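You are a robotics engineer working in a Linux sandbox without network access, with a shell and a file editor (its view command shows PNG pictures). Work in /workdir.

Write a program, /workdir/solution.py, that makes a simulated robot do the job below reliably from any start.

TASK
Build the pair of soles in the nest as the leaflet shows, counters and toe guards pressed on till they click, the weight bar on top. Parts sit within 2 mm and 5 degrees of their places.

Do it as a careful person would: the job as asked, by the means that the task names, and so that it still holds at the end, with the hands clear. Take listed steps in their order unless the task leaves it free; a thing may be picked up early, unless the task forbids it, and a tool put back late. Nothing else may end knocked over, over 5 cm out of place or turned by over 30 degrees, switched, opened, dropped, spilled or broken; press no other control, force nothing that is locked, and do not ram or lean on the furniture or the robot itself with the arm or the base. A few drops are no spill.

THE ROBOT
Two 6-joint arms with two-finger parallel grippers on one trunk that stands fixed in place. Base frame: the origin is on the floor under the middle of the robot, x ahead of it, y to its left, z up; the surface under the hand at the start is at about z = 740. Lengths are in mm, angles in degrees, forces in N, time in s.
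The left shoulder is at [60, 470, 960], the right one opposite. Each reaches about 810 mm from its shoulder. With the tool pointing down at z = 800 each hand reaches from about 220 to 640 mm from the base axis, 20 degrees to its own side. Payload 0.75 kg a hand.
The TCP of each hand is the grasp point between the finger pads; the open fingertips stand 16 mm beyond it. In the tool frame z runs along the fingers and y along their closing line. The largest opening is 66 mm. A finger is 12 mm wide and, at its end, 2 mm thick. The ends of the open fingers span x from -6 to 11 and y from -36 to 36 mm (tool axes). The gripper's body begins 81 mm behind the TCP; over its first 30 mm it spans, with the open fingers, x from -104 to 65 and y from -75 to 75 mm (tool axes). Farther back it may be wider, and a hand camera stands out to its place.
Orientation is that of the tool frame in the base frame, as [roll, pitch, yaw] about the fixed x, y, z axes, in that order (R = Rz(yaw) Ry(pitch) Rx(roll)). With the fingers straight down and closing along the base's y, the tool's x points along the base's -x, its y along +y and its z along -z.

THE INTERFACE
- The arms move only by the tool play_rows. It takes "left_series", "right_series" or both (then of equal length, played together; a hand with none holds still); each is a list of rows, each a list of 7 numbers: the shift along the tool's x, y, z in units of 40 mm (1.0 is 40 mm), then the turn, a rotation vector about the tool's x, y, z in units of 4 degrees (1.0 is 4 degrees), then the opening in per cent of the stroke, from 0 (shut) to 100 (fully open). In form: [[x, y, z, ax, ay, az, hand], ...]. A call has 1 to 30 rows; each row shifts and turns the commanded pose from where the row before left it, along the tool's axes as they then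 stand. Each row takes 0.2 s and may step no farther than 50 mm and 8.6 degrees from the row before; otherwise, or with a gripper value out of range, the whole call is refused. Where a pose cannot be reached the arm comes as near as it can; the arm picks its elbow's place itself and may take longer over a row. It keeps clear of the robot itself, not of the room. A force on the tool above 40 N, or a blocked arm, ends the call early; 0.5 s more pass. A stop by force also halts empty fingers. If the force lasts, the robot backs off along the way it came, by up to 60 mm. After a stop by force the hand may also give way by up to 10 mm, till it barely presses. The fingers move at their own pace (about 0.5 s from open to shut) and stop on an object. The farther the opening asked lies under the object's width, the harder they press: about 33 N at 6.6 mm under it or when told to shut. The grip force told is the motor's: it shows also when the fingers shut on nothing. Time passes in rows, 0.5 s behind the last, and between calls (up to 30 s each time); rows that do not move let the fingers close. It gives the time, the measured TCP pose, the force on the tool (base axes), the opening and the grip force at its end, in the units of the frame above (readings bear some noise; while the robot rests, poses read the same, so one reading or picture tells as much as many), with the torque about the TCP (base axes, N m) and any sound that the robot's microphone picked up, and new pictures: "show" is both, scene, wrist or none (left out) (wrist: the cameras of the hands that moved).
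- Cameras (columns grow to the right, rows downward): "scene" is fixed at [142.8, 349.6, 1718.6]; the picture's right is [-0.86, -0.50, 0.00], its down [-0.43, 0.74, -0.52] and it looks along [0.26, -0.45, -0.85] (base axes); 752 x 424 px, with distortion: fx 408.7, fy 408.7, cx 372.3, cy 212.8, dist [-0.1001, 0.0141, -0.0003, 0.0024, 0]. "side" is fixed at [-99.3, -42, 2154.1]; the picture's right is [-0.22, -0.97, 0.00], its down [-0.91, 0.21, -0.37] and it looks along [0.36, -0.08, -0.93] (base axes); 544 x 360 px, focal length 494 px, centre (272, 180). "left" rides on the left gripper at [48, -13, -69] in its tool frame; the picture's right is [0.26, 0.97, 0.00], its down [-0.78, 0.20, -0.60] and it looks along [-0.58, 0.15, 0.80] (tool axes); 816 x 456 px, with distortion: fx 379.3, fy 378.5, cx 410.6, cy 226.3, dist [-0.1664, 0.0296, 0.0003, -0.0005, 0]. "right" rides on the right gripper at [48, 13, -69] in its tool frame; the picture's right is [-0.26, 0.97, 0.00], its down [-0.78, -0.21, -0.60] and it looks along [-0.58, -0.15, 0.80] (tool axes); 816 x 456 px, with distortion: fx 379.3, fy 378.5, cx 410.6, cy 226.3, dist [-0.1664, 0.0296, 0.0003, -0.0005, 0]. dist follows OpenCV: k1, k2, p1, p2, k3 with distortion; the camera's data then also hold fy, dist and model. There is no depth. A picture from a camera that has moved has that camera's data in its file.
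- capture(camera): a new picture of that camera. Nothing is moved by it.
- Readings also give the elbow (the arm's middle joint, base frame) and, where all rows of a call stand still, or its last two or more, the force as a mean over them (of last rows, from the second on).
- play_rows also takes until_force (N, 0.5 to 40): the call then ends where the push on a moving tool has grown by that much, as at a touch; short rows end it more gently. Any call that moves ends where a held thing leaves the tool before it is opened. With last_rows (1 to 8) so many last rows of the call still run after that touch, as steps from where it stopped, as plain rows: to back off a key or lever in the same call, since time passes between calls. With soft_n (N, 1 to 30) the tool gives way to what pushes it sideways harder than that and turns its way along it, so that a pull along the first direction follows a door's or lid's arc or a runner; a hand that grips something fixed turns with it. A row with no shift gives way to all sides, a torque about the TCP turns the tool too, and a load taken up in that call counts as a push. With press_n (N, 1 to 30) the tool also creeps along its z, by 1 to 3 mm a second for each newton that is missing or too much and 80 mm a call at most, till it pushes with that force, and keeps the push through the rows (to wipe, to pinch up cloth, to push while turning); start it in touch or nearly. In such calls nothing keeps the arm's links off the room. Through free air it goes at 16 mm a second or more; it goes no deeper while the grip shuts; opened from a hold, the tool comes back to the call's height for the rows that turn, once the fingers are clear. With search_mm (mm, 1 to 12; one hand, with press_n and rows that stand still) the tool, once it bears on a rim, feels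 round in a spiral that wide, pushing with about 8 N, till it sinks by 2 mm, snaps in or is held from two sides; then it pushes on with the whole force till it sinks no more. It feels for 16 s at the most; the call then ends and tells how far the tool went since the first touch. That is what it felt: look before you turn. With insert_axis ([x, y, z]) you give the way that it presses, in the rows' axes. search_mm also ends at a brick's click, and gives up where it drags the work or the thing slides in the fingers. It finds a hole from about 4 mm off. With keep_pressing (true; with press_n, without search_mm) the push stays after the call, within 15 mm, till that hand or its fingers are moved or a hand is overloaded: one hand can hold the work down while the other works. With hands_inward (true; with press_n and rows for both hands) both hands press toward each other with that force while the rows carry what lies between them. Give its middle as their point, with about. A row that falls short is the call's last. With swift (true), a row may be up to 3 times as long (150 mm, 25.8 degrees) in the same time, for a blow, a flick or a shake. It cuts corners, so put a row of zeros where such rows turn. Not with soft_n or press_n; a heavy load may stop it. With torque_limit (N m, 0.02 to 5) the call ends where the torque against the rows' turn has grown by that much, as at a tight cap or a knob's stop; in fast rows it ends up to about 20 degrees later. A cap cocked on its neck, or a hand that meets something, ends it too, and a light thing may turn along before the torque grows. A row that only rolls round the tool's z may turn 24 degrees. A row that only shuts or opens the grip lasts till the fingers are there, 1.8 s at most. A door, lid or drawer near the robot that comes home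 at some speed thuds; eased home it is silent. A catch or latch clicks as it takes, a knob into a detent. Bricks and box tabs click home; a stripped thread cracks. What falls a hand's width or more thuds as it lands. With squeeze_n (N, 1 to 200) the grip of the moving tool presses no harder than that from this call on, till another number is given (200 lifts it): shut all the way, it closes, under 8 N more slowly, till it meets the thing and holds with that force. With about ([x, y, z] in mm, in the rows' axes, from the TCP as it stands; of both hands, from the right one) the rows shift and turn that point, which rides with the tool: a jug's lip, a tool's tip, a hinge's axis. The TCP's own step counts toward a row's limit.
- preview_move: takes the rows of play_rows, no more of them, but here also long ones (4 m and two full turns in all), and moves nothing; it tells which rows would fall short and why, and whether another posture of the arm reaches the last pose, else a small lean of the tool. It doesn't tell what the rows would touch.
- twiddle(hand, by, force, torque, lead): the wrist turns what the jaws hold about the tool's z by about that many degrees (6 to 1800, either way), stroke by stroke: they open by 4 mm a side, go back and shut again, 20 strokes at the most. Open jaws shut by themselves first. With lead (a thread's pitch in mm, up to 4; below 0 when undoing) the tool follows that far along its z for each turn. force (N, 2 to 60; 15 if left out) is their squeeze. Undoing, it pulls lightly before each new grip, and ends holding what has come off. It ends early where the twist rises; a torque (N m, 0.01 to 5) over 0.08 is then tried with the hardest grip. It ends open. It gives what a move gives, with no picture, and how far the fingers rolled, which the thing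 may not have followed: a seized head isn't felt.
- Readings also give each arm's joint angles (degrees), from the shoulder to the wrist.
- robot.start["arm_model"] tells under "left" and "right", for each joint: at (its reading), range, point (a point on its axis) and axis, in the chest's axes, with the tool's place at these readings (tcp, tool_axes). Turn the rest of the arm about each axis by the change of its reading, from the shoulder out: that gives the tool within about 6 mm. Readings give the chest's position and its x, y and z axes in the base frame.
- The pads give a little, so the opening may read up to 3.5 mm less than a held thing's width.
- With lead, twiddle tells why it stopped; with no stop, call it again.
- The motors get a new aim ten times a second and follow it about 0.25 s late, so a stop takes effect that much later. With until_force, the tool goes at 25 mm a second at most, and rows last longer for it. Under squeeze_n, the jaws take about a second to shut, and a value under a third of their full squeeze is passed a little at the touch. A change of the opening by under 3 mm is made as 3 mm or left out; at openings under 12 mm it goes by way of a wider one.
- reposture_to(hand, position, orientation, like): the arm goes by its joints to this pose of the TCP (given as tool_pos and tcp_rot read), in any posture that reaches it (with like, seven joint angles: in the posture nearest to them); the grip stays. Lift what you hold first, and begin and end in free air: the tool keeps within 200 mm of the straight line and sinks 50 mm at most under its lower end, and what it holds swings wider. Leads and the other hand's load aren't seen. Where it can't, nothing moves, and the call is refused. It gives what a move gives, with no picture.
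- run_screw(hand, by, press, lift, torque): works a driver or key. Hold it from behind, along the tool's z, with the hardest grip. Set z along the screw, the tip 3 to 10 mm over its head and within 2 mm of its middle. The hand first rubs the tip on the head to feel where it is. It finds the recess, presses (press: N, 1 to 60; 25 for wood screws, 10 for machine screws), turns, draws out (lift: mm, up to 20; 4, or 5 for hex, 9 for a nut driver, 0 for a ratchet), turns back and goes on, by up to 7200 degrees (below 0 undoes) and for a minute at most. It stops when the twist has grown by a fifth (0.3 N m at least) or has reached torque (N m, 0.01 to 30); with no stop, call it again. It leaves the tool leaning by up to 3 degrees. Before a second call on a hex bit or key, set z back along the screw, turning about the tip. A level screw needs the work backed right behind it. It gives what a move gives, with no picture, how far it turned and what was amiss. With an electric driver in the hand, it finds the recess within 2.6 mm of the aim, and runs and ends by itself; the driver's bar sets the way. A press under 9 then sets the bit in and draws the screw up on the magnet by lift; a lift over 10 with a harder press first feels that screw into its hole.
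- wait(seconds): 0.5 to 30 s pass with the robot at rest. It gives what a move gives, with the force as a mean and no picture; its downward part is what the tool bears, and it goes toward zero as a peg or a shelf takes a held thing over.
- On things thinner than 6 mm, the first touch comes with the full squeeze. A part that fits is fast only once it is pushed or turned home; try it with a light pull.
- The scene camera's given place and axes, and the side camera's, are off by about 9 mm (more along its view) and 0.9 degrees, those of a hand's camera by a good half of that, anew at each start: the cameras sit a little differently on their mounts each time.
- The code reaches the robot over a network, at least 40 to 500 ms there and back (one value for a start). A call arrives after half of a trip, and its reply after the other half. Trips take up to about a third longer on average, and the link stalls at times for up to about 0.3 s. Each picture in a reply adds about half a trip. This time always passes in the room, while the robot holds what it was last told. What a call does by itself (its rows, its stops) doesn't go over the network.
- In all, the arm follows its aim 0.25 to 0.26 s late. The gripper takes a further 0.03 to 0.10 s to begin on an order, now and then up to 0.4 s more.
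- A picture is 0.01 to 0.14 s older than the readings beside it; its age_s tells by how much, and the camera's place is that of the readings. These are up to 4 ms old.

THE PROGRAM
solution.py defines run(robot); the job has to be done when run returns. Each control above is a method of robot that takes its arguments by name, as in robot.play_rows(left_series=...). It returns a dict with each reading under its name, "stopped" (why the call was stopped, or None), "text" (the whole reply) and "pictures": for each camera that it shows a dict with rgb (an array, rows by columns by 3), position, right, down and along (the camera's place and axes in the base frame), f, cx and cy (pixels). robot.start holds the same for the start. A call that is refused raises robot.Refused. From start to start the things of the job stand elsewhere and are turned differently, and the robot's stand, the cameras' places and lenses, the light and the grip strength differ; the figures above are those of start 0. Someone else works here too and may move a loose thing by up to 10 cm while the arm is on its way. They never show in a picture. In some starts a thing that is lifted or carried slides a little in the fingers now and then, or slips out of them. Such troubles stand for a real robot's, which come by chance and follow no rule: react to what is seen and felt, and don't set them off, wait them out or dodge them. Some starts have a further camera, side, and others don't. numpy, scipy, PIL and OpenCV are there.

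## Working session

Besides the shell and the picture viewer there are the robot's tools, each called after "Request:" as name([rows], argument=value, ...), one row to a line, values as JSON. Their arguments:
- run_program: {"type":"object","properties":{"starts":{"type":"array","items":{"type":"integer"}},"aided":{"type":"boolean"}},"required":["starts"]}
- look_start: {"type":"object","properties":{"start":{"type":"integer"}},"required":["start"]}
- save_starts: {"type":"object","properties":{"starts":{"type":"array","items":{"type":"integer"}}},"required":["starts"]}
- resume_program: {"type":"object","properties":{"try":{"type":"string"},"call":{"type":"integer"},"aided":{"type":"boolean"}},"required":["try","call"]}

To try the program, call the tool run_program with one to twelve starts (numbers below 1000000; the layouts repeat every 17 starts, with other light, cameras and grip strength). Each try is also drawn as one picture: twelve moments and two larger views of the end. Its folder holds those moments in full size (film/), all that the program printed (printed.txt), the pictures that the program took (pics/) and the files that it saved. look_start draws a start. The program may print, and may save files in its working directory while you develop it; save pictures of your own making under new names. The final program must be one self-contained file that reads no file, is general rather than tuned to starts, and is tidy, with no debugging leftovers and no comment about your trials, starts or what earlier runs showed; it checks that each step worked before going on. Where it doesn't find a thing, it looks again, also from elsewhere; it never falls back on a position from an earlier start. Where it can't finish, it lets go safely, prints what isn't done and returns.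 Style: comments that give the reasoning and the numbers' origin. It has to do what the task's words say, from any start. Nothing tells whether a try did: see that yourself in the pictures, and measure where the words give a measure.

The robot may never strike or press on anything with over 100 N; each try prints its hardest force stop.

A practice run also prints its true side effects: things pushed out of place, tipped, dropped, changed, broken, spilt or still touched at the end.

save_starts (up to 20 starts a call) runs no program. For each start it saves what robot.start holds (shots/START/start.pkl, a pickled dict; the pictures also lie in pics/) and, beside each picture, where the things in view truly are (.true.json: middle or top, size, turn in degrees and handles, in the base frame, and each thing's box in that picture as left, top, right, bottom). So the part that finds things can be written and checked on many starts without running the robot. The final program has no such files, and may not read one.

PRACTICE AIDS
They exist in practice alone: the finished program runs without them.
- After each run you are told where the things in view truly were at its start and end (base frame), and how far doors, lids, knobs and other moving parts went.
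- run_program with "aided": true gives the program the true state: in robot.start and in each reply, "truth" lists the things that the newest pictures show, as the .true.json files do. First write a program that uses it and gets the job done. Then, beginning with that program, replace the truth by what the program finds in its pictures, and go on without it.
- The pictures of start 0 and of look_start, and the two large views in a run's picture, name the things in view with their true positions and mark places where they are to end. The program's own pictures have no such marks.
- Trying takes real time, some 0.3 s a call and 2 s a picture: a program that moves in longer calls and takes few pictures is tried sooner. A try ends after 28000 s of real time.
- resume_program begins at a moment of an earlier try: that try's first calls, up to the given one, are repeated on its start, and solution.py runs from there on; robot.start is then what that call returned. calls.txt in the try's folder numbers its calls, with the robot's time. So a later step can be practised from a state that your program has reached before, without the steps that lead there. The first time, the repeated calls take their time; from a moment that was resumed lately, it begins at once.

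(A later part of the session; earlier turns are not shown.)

```bash
cd /workdir; cat src/g_find.py src/h_room.py
```

```text
# ---------------------------------------------------------------- finding things

def period_of(kind):
    """The turn after which a thing looks the same; next to none for a round one."""
    return {'heel cushion': 1e-9, 'side pad': 1e-9, 'ball pad': np.pi, 'shank': np.pi,
            'weight bar': np.pi}.get(kind, 2 * np.pi)


def relief(cue, valid, soft):
    """From -1 to 1, how the cue stands out from its near surroundings."""
    around = cv2.GaussianBlur(cue * valid, (0, 0), 2.5) / (cv2.GaussianBlur(valid, (0, 0), 2.5) + 1e-6)
    return np.tanh((cue - around) / soft) * valid


def shank_coloured(rgb, picture):
    """A shank is 0.4 times as bright as the table, and more where it glints; cloth is far darker."""
    grey = rgb[..., 1] / picture.table_grey()
    return (grey > 0.2) & (grey < 0.72) & (norm(chroma_of(rgb)) < 0.17)


def candidates(picture, camera, thing, level, known):
    """Poses on a level at which the thing's outline correlates with the picture seen from above."""
    shape, look = thing.shape, thing.shape.look
    step = np.clip(shape.radius / 20, 1.2, 3)
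    z, contours, _ = shape.slices[len(shape.slices) // 3] if look == 'blue' else next(
        cut for cut in shape.slices if cut[2])
    corner = camera[:2, 3] + 200 * camera[:2, 2] - 360
    cells = np.mgrid[:720:step, :720:step].transpose(2, 1, 0) + corner
    points = apply(inverse(camera), lift(cells.reshape(-1, 2), level + z)).reshape(len(cells), -1, 3)
    pixels = project(points).astype('f4')
    valid = (in_view(pixels) & (at_pixels(picture.blind, pixels) == 0)
             & (norm(points) < 2.1 * (camera[2, 3] - level))).astype('f4')
    rgb = cv2.remap(picture.image, pixels[..., 0], pixels[..., 1], cv2.INTER_LINEAR)
    grey = np.log(rgb.mean(2) + 10)
    if look in CHROMA:
        alike = likeness(rgb, look).astype('f4')
        cue, wanted = relief(alike, valid, 0.15), valid * alike > 0.6
    elif look == 'steel':  # it mirrors the light or the dark, so only its edges are sure
        slope = np.minimum(np.hypot(*np.gradient(grey)), 0.06)
        cue, wanted = relief(slope, cv2.erode(valid, None), 0.02), valid > 0
    else:
        plain = (grey if look == 'white' else -grey) - 0.6 * norm(chroma_of(rgb))
        if look == 'black':  # the outlines of known things would drown a faint shank
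            labels = picture.draw(camera, [(other, other.pose) for other in known])
            valid *= at_pixels(cv2.morphologyEx(labels, cv2.MORPH_GRADIENT, None), pixels) == 0
            labels = at_pixels(labels, pixels)
            for label in np.unique(labels[valid > 0]):
                plain[labels == label] -= np.median(plain[(labels == label) & (valid > 0)])
        cue, wanted = relief(plain, valid, 0.08), valid > 0
    if wanted.sum() < 30:
        return []
    rows, columns = (slice(max(0, k.min() - 20), k.max() + 20) for k in wanted.nonzero())
    cue, cells = cue[rows, columns], cells[rows, columns]
    fitting = shank_coloured(rgb[rows, columns], picture).astype('f4')
    half = int(shape.radius / step) + 7
    best, best_yaw = np.zeros_like(cue), np.zeros_like(cue)
    for yaw in np.arange(0, period_of(thing.kind), 2 * step / shape.radius):
        mask = np.zeros((8 * half + 4,) * 2, 'u1')
        polygons = [np.rint((c @ about_z(-yaw)[:2, :2] / step + half) * 4 + 1.5).astype('i4')
                    for c in contours]
        if look == 'steel':
            cv2.polylines(mask, polygons, True, 255, 7)
        else:
            cv2.fillPoly(mask, polygons, 255)
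        mask = cv2.resize(mask, None, fx=0.25, fy=0.25, interpolation=cv2.INTER_AREA).astype('f4')
        template = mask - cv2.GaussianBlur(mask, (0, 0), 2.5)
        score = cv2.filter2D(cue, -1, template / abs(template).sum(), borderType=cv2.BORDER_CONSTANT)
        if look == 'black':
            score *= cv2.filter2D(fitting, -1, mask / mask.sum()) > 0.7
        best_yaw[score > best] = yaw
        best = np.maximum(best, score)
    peaks = np.argwhere((best == cv2.dilate(best, np.ones((7, 7)))) & (best > 0.15))
    peaks = sorted(map(tuple, peaks), key=lambda peak: -best[peak])[:20 if look == 'black' else 5]
    return [flat(*cells[peak], level, best_yaw[peak]) for peak in peaks]


class Sighting:
    """A thing fitted to one picture alone, from a first guess, among the things already known."""

    def __init__(self, picture, camera, thing, guess, deviation, known):
        self.picture, self.pose = picture, guess
        near = [(other, other.pose) for other in known if other is not thing and norm(
            other.pose[:2, 3] - guess[:2, 3]) < other.shape.radius + thing.shape.radius + 20]
        prior, first = np.diag(deviation ** -2), min(16, thing.shape.radius * 160 / norm(
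            camera[:3, 3] - guess[:3, 3]))
        for reach in (first, 0.8 * first, 0.6 * first, 0.4 * first, 3, 3):
            scene = [(thing, self.pose)] + near
            labels = picture.draw(camera, scene)
            self.edges = picture.edges(camera, scene, labels, 0, max(3, round(reach)))
            if len(self.edges.points) < 0.2 * len(thing.shape.edge):
                break
            for _ in range(2):
                weight, pull = self.edges.evidence(inverse(camera) @ self.pose)
                pull = pull + prior @ to_twist(inverse(guess) @ self.pose)
                self.pose = self.pose @ from_twist(-np.linalg.solve(weight + prior, pull))
        self.hits = self.edges.hits(inverse(camera) @ self.pose)
        self.share = self.hits / max(self.edges.expected, 0.6 * len(thing.shape.edge))
        self.worth = self.share ** 4
        if thing.kind in RECESS:
            # Nuts and prints can have a small part's outline, but not its even face.
            face = picture.image[cv2.erode((labels == 3).astype('u1'), None) > 0]
            dark, bright = np.percentile(face.max(1), [15, 85]) if len(face) else (0, 255)
            self.worth *= np.clip((0.3 - np.log((bright + 10) / (dark + 10))) / 0.12, 0, 1)
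            if thing.kind == 'shank' and self.worth:
                self.worth *= shank_coloured(np.median(face, 0), picture)


def sightings(pictures, cameras, thing, level, deviation, known):
    """Groups of sightings that agree on a place, each with its best one first."""
    found = [Sighting(picture, camera, thing, guess, deviation, known)
             for picture, camera in zip(pictures, cameras)
             for guess in candidates(picture, camera, thing, level, known)]
    groups, period = [], period_of(thing.kind)
    for sighting in sorted(found, key=lambda s: -s.worth):
        if sighting.worth < 0.04:
            break
        group = next((g for g in groups if norm(g[0].pose[:2, 3] - sighting.pose[:2, 3])
                      < 12 + thing.shape.radius / 5), None)
        if group is None:
            groups.append([sighting])
        elif (abs(wrap(yaw_of(group[0].pose) - yaw_of(sighting.pose), period)) < 0.3
              and all(other.picture is not sighting.picture for other in group)):
            group.append(sighting)
    return groups

# ---------------------------------------------------------------- free space

CELL = 2.0
CELLS = np.mgrid[100:900:CELL, -800:800:CELL].transpose(1, 2, 0)
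TIP = np.array([2.5, 0, 16])  # middle of the fingers' ends, in the tool's frame


def at_cells(grid, points):
    index = np.rint((points[..., :2] - CELLS[0, 0]) / CELL).astype(int)
    index = np.clip(index, 0, np.subtract(grid.shape, 1))
    return grid[index[..., 0], index[..., 1]]


def heights(things):
    """The height of these things over each cell of the table."""
    grid = np.full(CELLS.shape[:2], TABLE, 'f4')
    cuts = []
    for thing in things:
        for z, contours, _ in [(0, [thing.shape.outline[:, :2]], False), *thing.shape.slices]:
            contours = [apply(thing.pose, lift(c, z)) for c in contours]
            cuts.append((contours[0][:, 2].mean(), contours))
    for z, contours in sorted(cuts, key=lambda cut: cut[0]):
        polygons = [np.rint((c[:, 1::-1] - CELLS[0, 0, ::-1]) / CELL * 8).astype('i4')
                    for c in contours]
        cv2.fillPoly(grid, polygons, float(z), shift=3)
    return grid


def grown(grid, margin):
    size = 2 * round(margin / CELL) + 1
    return cv2.dilate(grid, cv2.getStructuringElement(cv2.MORPH_ELLIPSE, (size, size)))


def finger_points(opening):
    corners = finger_corners(opening, [0, 3, 6, 10, 15, 20, 27, 35, 45, 60, 80])
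    corners[..., 0] -= 2.3 * (corners[..., 0] < 0)  # the pads reach past the visible far edge
    return np.vstack([(corners + share * (np.roll(corners, 1, 1) - corners)).reshape(-1, 3)
                      for share in (0, 0.33, 0.67)])


# The gripper's body from the data sheet, and the camera that stands out of it.
BODY = np.vstack([np.mgrid[-104:65:7j, -75:75:7j, -111:-81:2j].reshape(3, -1).T,
                  np.mgrid[-45:45:3j, -45:45:3j, -200:-140:3j].reshape(3, -1).T,
                  [(x, y, z) for x, z in ((65, -56), (32, -81)) for y in (-35, 0, 35)]])


def footprint(thing, pose):
    """Points all over the underside of a thing at a pose."""
    outline = thing.shape.outline
    shares = [1] if thing.kind in WALLS else np.linspace(0.05, 1, 8)
    return apply(pose, np.vstack([outline * share for share in shares]))


def gap(points, others):
    """The distance of each point from the nearest other one, seen from above."""
    return cKDTree(others[:, :2]).query(points[:, :2])[0]


class Leaflet:
    """The board behind the nest: A3 in a frame, leaning back by 31 degrees from its lower edge."""

    HALF, HEIGHT, LEAN = 215.0, 262.0, 0.6

    def __init__(self, pictures, cameras, nest_pose):
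        # Its paper is warmer in colour than the table; the edges are where that contrast is best.
        warmth = [np.clip(chroma_of(picture.image) @ [1, -1], 0, 0.2) for picture in pictures]

        def contrast(pose, points, inward):
            total = 0
            for picture, camera, image in zip(pictures, cameras, warmth):
                pair = project(apply(inverse(camera) @ pose, [points + inward, points - inward]))
                seen = (in_view(pair) & (at_pixels(picture.fingers, pair) == 0)).all(0)
                total += [1, -1] @ at_pixels(image, pair) @ seen
            return total

        foot = np.linspace((0, -150, 0), (0, 150, 0), 30)
        ahead = nest_pose @ shift(z=TABLE - POCKET_FLOOR)
        self.pose = max((ahead @ flat(x, 0, 0, yaw * DEG) for x in range(180, 380, 3)
                         for yaw in range(-12, 13, 2)), key=lambda p: contrast(p, foot, [6, 0, 0]))
        side = np.outer(np.linspace(5, 150, 20), [self.LEAN, 0, 1])
        out = np.repeat([(0, 1, 0), (0, -1, 0)], 20, 0)
        self.pose = max((self.pose @ shift(y=y) for y in range(-120, 121, 3)), key=lambda p: contrast(
            p, np.vstack([side, side]) + self.HALF * out, -5 * out))

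    def blot_out(self, picture, camera):
        """Keeps the search off the printed parts, which begin 20 mm up the board."""
        corners = [(self.LEAN * z, self.HALF * y, z) for y, z in (
            (1, 20), (-1, 20), (-1, self.HEIGHT), (1, self.HEIGHT), (1, 20))]
        border = np.vstack([np.linspace(a, b, 20) for a, b in zip(corners, corners[1:])])
        border = apply(inverse(camera) @ self.pose, border)
        if border[:, 2].max() > 50:
            cv2.fillPoly(picture.blind, [project(border[border[:, 2] > 50]).astype('i4')], 255)

    def touches(self, points, margin):
        x, y, z = apply(inverse(self.pose), points).T
        return bool(((abs(y) < self.HALF + margin) & (z < self.HEIGHT + margin)
                     & (x > self.LEAN * z - margin) & (x < self.LEAN * self.HEIGHT + 40)).any())
```

```bash
cd /workdir; cat src/i_bench.py; cat build.py tmp/logger.py tmp/dev.py tmp/find3.py tmp/x2.py
```

```text
# ---------------------------------------------------------------- looking and moving about

# The parts in the leaflet's order, each with the foot that it goes on.
ORDER = [(kind, foot) for kind in ('outsole', 'midsole', 'shank', 'heel cushion', 'side pad',
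                                   'ball pad', 'toe guard', 'heel counter', 'insole')
         for foot in SIDES] + [('weight bar', None)]
# Places (x, y, heading, pitch) from which the left camera covers its half of the table.
SURVEY = ((290, -20, -20, 0), (330, 110, 35, 0), (270, 190, 0, -10), (300, 390, 20, -10),
          (310, 570, 0, -10), (460, 500, 0, -5), (470, 330, -15, -5), (440, 170, -10, 5),
          (400, 40, -25, 10))
SURVEY_HEIGHT = 940.0
TRAVEL = POCKET_FLOOR + PIN_HEIGHT + 22  # what is carried stays this high, over the nest's pins
ON_TABLE = spread((20, 20, 0.15), (0.05, 0.05, 20))
ANYHOW = spread((20, 20, 8), (10, 10, 20))


class Bench:
    """The two arms and what is known of the table."""

    def __init__(self, robot):
        self.arms = {side: Arm(robot, side) for side in SIDES}
        self.map = Map({side: arm.calibration for side, arm in self.arms.items()})
        self.nest, self.leaflet = Thing('nest'), None
        self.parts = [Thing(f'{foot} {kind}' if f'{foot} {kind}' in SHAPES else kind)
                      for kind, foot in ORDER]
        self.bare = np.zeros(CELLS.shape[:2], bool)  # where the table itself was seen
        self.working = None  # the arm that is not parked

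    def others(self, *things):
        return [other for other in self.map.things if other not in things and not other.holder]

    # ---- moving

    def clear_of_leaflet(self, arm, hand, margin=12):
        points = [BODY, finger_points(arm.opening)[::7]]
        points += [apply(thing.value, thing.shape.outline) for thing in self.map.things
                   if thing.holder is arm]
        return not (self.leaflet and self.leaflet.touches(apply(hand, np.vstack(points)), margin))

    def route(self, arm, goal):
        """Corners of a way up, across and to above the goal, round the leaflet if need be."""
        start = arm.calibration.hand(arm.aim)
        held = [apply(t.pose, t.shape.outline)[:, 2].min() for t in self.map.things if t.holder is arm]
        level = TRAVEL + max([TIP[2]] + [arm.hand[2, 3] - z for z in held])
        if norm(goal[:2, 3] - start[:2, 3]) < 8 and norm(to_twist(inverse(start) @ goal)[3:]) < 0.2:
            return [goal]

        def drawn_in(hand, by):
            inward = -by * about_z(arm.bearing(hand))[:, 0]
            return shift(*inward[:2], max(0, level - hand[2, 3])) @ hand

        for by in (0, 50, 100, 150, 200):
            corners = [start, drawn_in(start, 0), drawn_in(start, by), drawn_in(goal, by),
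                       drawn_in(goal, 0), goal]
            corners = [b for a, b in zip([0, *corners], corners) if not np.allclose(a, b)]
            poses = [p for a, b in zip(corners, corners[1:]) for p in arm.between(a, b, 25)]
            if all(arm.solve(p, 3 * DEG) is not None and (
                    p[2, 3] < level - 1 or self.clear_of_leaflet(arm, p, 8)) for p in poses):
                return corners[1:] or [goal]
        raise Setback('no free way there')

    def park(self, arm):
        arm.move(*self.route(arm, hand_pose((330, 520 * SIDES[arm.side], 1000))))
        self.working = None

    def go(self, arm, goal, **options):
        """Brings an arm down on a pose, with the other one out of the way."""
        if self.working not in (None, arm):
            self.park(self.working)
        self.working = arm
        arm.land(*self.route(arm, raised(goal, 20))[:-1], goal, **options)

    def viewpoints(self, arm, point, distance):
        """Hand poses, handiest first, that show the point just over the fingertips."""
        target = arm.mount[:3, 3] * [1, 0, 1] + distance * about_y(-20 * DEG)[:, 2]
        bearing = arm.bearing(shift(*point))
        views = []
        for turn, pitch in itertools.product(range(-135, 136, 15), (-15, 0, 12, 24)):
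            hand = hand_pose(point, bearing + turn * DEG, pitch * DEG) @ shift(*-target)
            joints = arm.solve(raised(hand, 20))
            if (joints is not None and arm.solve(hand) is not None and hand[2, 3] > TRAVEL
                    and self.clear_of_leaflet(arm, hand, 20)):
                views.append((norm(joints - arm.joints) + abs(pitch) / 25, len(views), hand))
        return [hand for *_, hand in sorted(views)]

    def views(self, point, distance, count, arms=None):
        """Up to count (arm, pose) pairs that show a point from different sides."""
        arms = arms or sorted(self.arms.values(), key=lambda arm: norm(
            arm.linkage.shoulder[:2] - point[:2]) - 80 * (arm is self.working))
        chosen = []
        for arm in arms:
            for hand in self.viewpoints(arm, point, distance):
                if len(chosen) < count and all(
                        abs(wrap(heading_of(hand) - heading_of(h))) > 40 * DEG for _, h in chosen):
                    chosen.append((arm, hand))
        return chosen

    def pictures_from(self, views):
        pictures = []
        for arm, hand in views:
            self.go(arm, hand, show=True)
            pictures.append(Picture(arm, *arm.snapshot()))
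        return pictures

    def survey_views(self, arm, turn=0):
        y = SIDES[arm.side]
        hands = [hand_pose((x, out * y, SURVEY_HEIGHT), (heading + turn) * y * DEG, pitch * DEG)
                 for x, out, heading, pitch in SURVEY]
        return [(arm, hand) for hand in hands if arm.solve(raised(hand, 20), 4 * DEG) is not None
                and self.clear_of_leaflet(arm, hand)]

    # ---- finding

    def lay(self, thing, pose):
        """Enters a thing: flat on the table, unless it may lie on something else."""
        under = at_cells(heights(self.others(thing)), footprint(thing, pose))
        if thing is self.nest:
            self.map.put(thing, flat(*pose[:2, 3], POCKET_FLOOR, yaw_of(pose)), ON_TABLE)
        elif (thing.kind in ('shank', 'insole') or under.max() > TABLE + 1  # these two have rests
              or abs(pose[2, 3] - TABLE) > 9 or tilt_of(pose) > 12 * DEG):
            self.map.put(thing, pose, ANYHOW)
        else:
            self.map.put(thing, flat(*pose[:2, 3], TABLE, yaw_of(pose)), ON_TABLE)

    def find(self, things, pictures, above=0.0):
        """Searches the pictures for those things that are not on the map, and enters them."""
        for picture in pictures if self.leaflet else ():
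            self.leaflet.blot_out(picture, self.map.camera(picture))
        for look in ('plate', 'tan', 'white', 'teal', 'steel', 'black', 'blue', 'orange', 'red',
                     'yellow'):  # things that may hide others come first
            missing = [t for t in things if t.shape.look == look and t not in self.map.things]
            cameras, groups = self.map.cameras(pictures), []
            for thing in {thing.name: thing for thing in missing}.values():
                level = TABLE + above + {'nest': 8, 'insole': 10, 'shank': 4}.get(thing.kind, 0)
                # The nest comes before the arms' errors, of up to 6 degrees, are known.
                deviation = {'nest': spread(8, 4), 'shank': spread(8, 10)}.get(
                    thing.kind, spread((5, 5, 3 + above / 3), (1.5 + above / 3,) * 2 + (10,)))
                groups += [(thing.name, group) for group in sightings(
                    pictures, cameras, thing, level, deviation, self.others())]
            for name, group in sorted(groups, key=lambda pair: -sum(s.worth for s in pair[1])):
                thing = next((t for t in missing if t.name == name), None)
                if thing and sum(s.worth for s in group) > 0.45 and self.is_new(thing, group[0]):
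                    self.enter(thing, group)
                    missing.remove(thing)
            if groups:
                for _ in range(5):
                    self.map.step(pictures)

    def is_new(self, thing, sighting):
        """Whether a sighting is neither on the leaflet nor a like thing that is already found."""
        camera = self.map.camera(sighting.picture)
        if self.leaflet and self.leaflet.touches(
                np.linspace(sighting.pose[:3, 3], camera[:3, 3], 60), 5):
            return False
        labels = sighting.picture.draw(camera, [
            (other, other.pose) for other in self.map.things if other.shape.look == thing.shape.look])
        taken = cv2.dilate(labels * (labels != FINGER), np.ones((9, 9)))
        return np.mean(at_pixels(taken, sighting.edges.pixels) > 0) < 0.45

    def enter(self, thing, group):
        self.lay(thing, group[0].pose)
        for sighting in group:
            # A part that looks the same when turned may have been fitted the other way round.
            edges, turn = sighting.edges, yaw_of(sighting.pose) - yaw_of(thing.pose)
            edges.points = edges.points @ about_z(turn - wrap(turn, period_of(thing.kind))).T
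            sighting.picture.found[thing] = edges

    def note_bare_table(self, picture):
        camera = self.map.camera(picture)
        points = apply(inverse(camera), lift(CELLS.reshape(-1, 2), TABLE))
        pixels = project(points)
        grey = picture.image[..., 1] / picture.table_grey()
        plain = (norm(chroma_of(picture.image)) < 0.09) & (grey > 0.6) & (picture.fingers == 0)
        self.bare |= (in_view(pixels) & at_pixels(plain, pixels)
                      & (norm(points) < 2 * (camera[2, 3] - TABLE))).reshape(self.bare.shape)

    def survey(self):
        """Calibrates the cameras and arms, and finds the nest, the leaflet and the parts."""
        for arm in self.arms.values():
            self.park(arm)
        pictures = []
        for turn in (0, 25, -25):
            for arm in self.arms.values():
                shots = []
                for _, hand in self.survey_views(arm, turn):
                    self.go(arm, hand, grip=STROKE, show=True)
                    shots.append(arm.snapshot())
                images = [rgb for rgb, _, _ in shots]
                arm.balance = white_balance(images)
                arm.mount = find_mount(arm.side, arm.opening, images)
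                pictures += [Picture(arm, *shot) for shot in shots]
            self.find([self.nest], pictures)
            if self.nest in self.map.things:
                break
        else:
            raise Setback('the nest is nowhere to be seen')
        self.leaflet = Leaflet(pictures, self.map.cameras(pictures), self.nest.pose)
        # More views of the nest, from several sides, tell the joints' errors apart.
        for arm in sorted(self.arms.values(), key=lambda arm: arm is not self.working):
            for view in self.views(self.nest.pose[:3, 3], 270, 3, [arm]):
                pictures += self.pictures_from([view])
                for reach in (36, 24, 16, 10, 6):
                    self.map.match(pictures[-1], reach)
                    self.map.step(pictures)
        self.map.fit(pictures, (5, 3))
        self.find(self.parts, pictures)
        self.map.fit(pictures, (6, 3))
        self.leaflet = Leaflet(pictures, self.map.cameras(pictures), self.nest.pose)
        self.map.commit()
        for picture in pictures:
            self.note_bare_table(picture)

    def absorb(self, picture, reach=12):
        """Refines the map with a new picture. Things that it doesn't bear out are left out of that."""
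        for thing in self.map.things:
            self.map.loosen(thing, spread((0.05, 0.05, 0.01), (0, 0, 0.03)))
        while True:
            self.map.fit([picture], (reach, reach * 2 // 3, 5, 3))
            amiss = {t for t in self.map.things if t not in picture.ignored
                     and 0 <= self.borne_out(picture, t) < 0.35}
            if not amiss:
                self.map.commit()
                return picture
            picture.ignored |= amiss
            self.map.revert(picture)

    def borne_out(self, picture, thing):
        """The share of a thing's edges that the picture confirms; -1 if too little of it shows."""
        hits, expected = self.map.support([picture], thing)
        return -1 if expected < 12 else 0 if thing in picture.ignored else hits / expected

    def look(self, arm, reach=12):
        return self.absorb(Picture(arm, *arm.snapshot()), reach)
import sys,glob
s='\n'.join(open(f).read() for f in sorted(glob.glob('/workdir/src/[a-z]_*.py')))
if len(sys.argv)>1: s=s.replace('def run(robot)','def real_run(robot)')+open('/workdir/tmp/logger.py').read()+open(sys.argv[1]).read()
open('/workdir/solution.py','w').write(s)

import sys,pickle,time,os,traceback
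np.set_printoptions(precision=2,suppress=True,linewidth=200)
class Logged:
    def __init__(s,robot):
        s.r=robot;s.start=robot.start;s.Refused=robot.Refused;s.log=[];s.n=0
    def __getattr__(s,name):
        if name.startswith('__') or name=='r': raise AttributeError(name)
        def f(**kw):
            d=getattr(s.r,name)(**kw);s.n+=1
            s.log.append((name,kw,{k:(v if k!='pictures' else {c:s.n for c in v}) for k,v in d.items()}));return d
        return f
def run(robot):
    R=Logged(robot);sys.stdout=open('out.txt','w',buffering=1)
    try: main(R)
    except Exception: traceback.print_exc(file=sys.stdout);sys.stdout=sys.__stdout__;print(traceback.format_exc()[-600:])
    finally:
        pickle.dump(({k:v for k,v in robot.start.items() if k!='pictures'},R.log),open('log.pkl','wb'));sys.stdout=sys.__stdout__
import sys,pickle,time,json,glob,types
for _f in sorted(glob.glob('/workdir/src/[a-'+globals().get('UPTO','z')+']_*.py')): exec(compile(open(_f).read(),_f,'exec'))
sys.path.insert(0,'/workdir/tmp');from tr import truth
from scipy.spatial.transform import Rotation as Rot
np.set_printoptions(precision=2,suppress=True,linewidth=200)
_,FX,_=pickle.load(open('/workdir/tmp/fing2.pkl','rb'))
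def mont(ims,cols,fn='/workdir/tmp/a.png',sc=1):
    ims=[cv2.resize(np.clip(i,0,255).astype('u1'),None,fx=sc,fy=sc,interpolation=cv2.INTER_AREA if sc<1 else cv2.INTER_CUBIC) for i in ims]
    while len(ims)%cols: ims.append(ims[0]*0)
    cv2.imwrite(fn,np.vstack([np.hstack(ims[i:i+cols]) for i in range(0,len(ims),cols)])[...,::-1])
def overlay(W,pic,sc=1,text='',crop=None):
    im=cv2.resize((np.sqrt(np.clip(pic.image,0,255)/255)*255).astype('u1'),None,fx=sc,fy=sc,interpolation=cv2.INTER_CUBIC);cam=W.camera(pic);scene=[(t,cam@W.seen(pic,t)) for t in W.things];lab=pic.draw(cam,scene)
    big=cv2.resize(lab//2,None,fx=sc,fy=sc,interpolation=cv2.INTER_NEAREST)
    for k,t in enumerate(W.things):
        e=pic.edges(cam,scene,lab,k,3);seen=W.seen(pic,t)
        for u,m in zip(project(apply(seen,e.points)),e.misses(seen)): cv2.circle(im,tuple(np.rint((u+.5)*sc-.5).astype(int)),1,(0,255,0) if abs(m)<1 else (255,0,0),-1)
        if len(e.points)<.5*e.expected or not e.expected:
            cs,_=cv2.findContours((big==k+1).astype('u1'),cv2.RETR_LIST,cv2.CHAIN_APPROX_NONE);cv2.drawContours(im,cs,-1,(255,0,255),1)
    if crop: im=im[crop[0]*sc:crop[1]*sc,crop[2]*sc:crop[3]*sc].copy()
    cv2.putText(im,text,(5,20),0,.6,(255,255,0),2)
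    return im
NS=types.SimpleNamespace
UPTO='i';exec(open('/workdir/tmp/dev.py').read());cv2.setNumThreads(1)
for st in map(int,sys.argv[1:]):
    S=pickle.load(open(f'shots/{st}/start.pkl','rb'));B=Bench(NS(start=S));D=pickle.load(open(f'runs/009_start{st}/survey.pkl','rb'));P=[];t0=time.time()
    for s,a in B.arms.items():
        ims=[d[0] for d in D[s]];a.balance=white_balance(ims);a.mount=find_mount(s,D[s][0][2],ims);P+=[Picture(a,*d) for d in D[s]]
    B.find([B.nest],P);B.leaflet=Leaflet(P,B.map.cameras(P),B.nest.pose);B.map.fit(P,(5,3));t1=time.time();B.find(B.parts,P);t2=time.time();B.map.fit(P,(6,3));B.map.commit()
    for p in P: B.note_bare_table(p)
    L=inverse(B.nest.pose)@Leaflet(P,B.map.cameras(P),B.nest.pose).pose
    TR=truth(st);out=[];E=[]
    for t in B.parts:
        if t not in B.map.things: out.append('MISSING '+t.name);continue
        h,n=B.map.support(P,t);c=[x for x in TR if x['name']==t.name];ctr=apply(t.pose,(t.shape.cloud.min(0)+t.shape.cloud.max(0))/2)
        d=min([ctr-x['centre'] for x in c],key=norm) if c else None
        if d is not None and norm(d)<20: E.append(d)
        if h<.75*n or (d is not None and norm(d)>20): out.append('%s %s %d/%d'%(t.name,t.pose[:3,3].round(),h,n))
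    print(st,'%.0f %.0f %.0fs'%(t1-t0,t2-t1,time.time()-t2),'leaflet',L[:2,3].round(),round(yaw_of(L)/DEG),'err',np.mean(E,0),np.std(E,0),out,flush=True)
    for a in B.arms.values(): a.robot=None;a.reply=None
    pickle.dump(B,open(f'tmp/B{st}.pkl','wb'))
SURVEY=((290,-20,-20,0),(330,110,35,0),(270,190,0,-10),(300,390,20,-10),(310,570,0,-10),(490,500,0,0),(500,330,-15,0),(450,170,-10,10),(420,40,-25,15))
def main(robot):
    arms={s:Arm(robot,s) for s in SIDES};out={}
    for s,a in arms.items():
        a.move(raised(a.hand,max(0,1000-a.hand[2,3])),hand_pose((330,520*SIDES[s],1000)))
    for s,a in arms.items():
        y=SIDES[s];out[s]=[]
        for x,yy,h,p in SURVEY:
            M=hand_pose((x,yy*y,940),h*DEG*y,p*DEG);a.land(M,show=True);out[s].append(a.snapshot());print(s,(a.hand-M)[:3,3],a.reply['time_s'])
        a.move(hand_pose((330,520*SIDES[s],1000)))
    pickle.dump(out,open('survey.pkl','wb'))
```

View /workdir/start0/pics/000_scene.png

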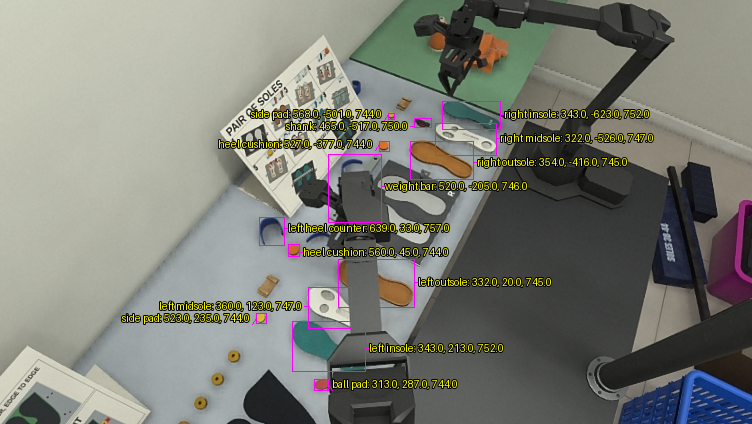

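```bash
cd /workdir; ls runs | tail -12; ls tmp | head -100; ls runs/009_start0 runs/009_start0/pics | head -40; cat tmp/tr.py tmp/m.py
```

```text
006_start3
007_start1
008_start1
009_start0
009_start1
009_start2
009_start3
009_start4
009_start5
009_start6
009_start7
009_start8
B0.pkl
B1.pkl
B2.pkl
B3.pkl
B4.pkl
B5.pkl
B6.pkl
B7.pkl
B8.pkl
__pycache__
a.png
arm1.py
b.png
b1.py
b2.py
cal.py
cal12.pkl
cal2.py
cal6.pkl
cal7.pkl
col.py
cov.py
db.pkl
db.py
db2.py
dev.py
dyn.py
eng.py
err.py
find1.py
find2.py
find3.py
fing.pkl
fing.py
fing2.pkl
fing2.py
l5.py
leaf.py
load.py
logger.py
m.py
o.py
o0.txt
o1.txt
out0.npy
pin.py
reg.py
sole.pkl
sole.py
sole_old.pkl
t.py
tr.py
v.py
wall.pkl
wall.py
wall0.pkl
wall2.py
wall3.py
x1.py
x2.py
runs/009_start0:
calls.txt
film
film.png
log.pkl
out.txt
pics
printed.txt
solution.py
survey.pkl

runs/009_start0/pics:
000_left.json
000_left.png
000_right.json
000_right.png
000_scene.json
000_scene.png
000_side.json
000_side.png
004_left.json
004_left.png
006_left.json
006_left.png
007_left.json
007_left.png
009_left.json
009_left.png
010_left.json
010_left.png
012_left.json
012_left.png
013_left.json
013_left.png
015_left.json
015_left.png
016_left.json
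016_left.png
019_right.json
019_right.png
import json,glob
def truth(i):
    out={}
    for f in sorted(glob.glob(f'/workdir/shots/{i}/pics/000_*.true.json')):
        for t in json.load(open(f))['things']:
            out[(t['name'],tuple(t['centre']))]=t
    return list(out.values())
import sys,cv2,numpy as np
# usage: m.py out cols scale rot files...
out,cols,sc,rot=sys.argv[1],int(sys.argv[2]),float(sys.argv[3]),int(sys.argv[4])
ims=[cv2.imread(f) for f in sys.argv[5:]]
h,w=ims[0].shape[:2]
R=[]
for f,i in zip(sys.argv[5:],ims):
    if rot: i=i[::-1,::-1]
    i=cv2.resize(i,(int(w*sc),int(h*sc)),interpolation=cv2.INTER_CUBIC if sc>1 else cv2.INTER_AREA)
    cv2.putText(i,f.split('/')[-1][:-4],(5,15),0,0.5,(0,255,255),1)
    R.append(i)
while len(R)%cols: R.append(R[0]*0)
cv2.imwrite(out,np.vstack([np.hstack(R[i:i+cols]) for i in range(0,len(R),cols)]))
```

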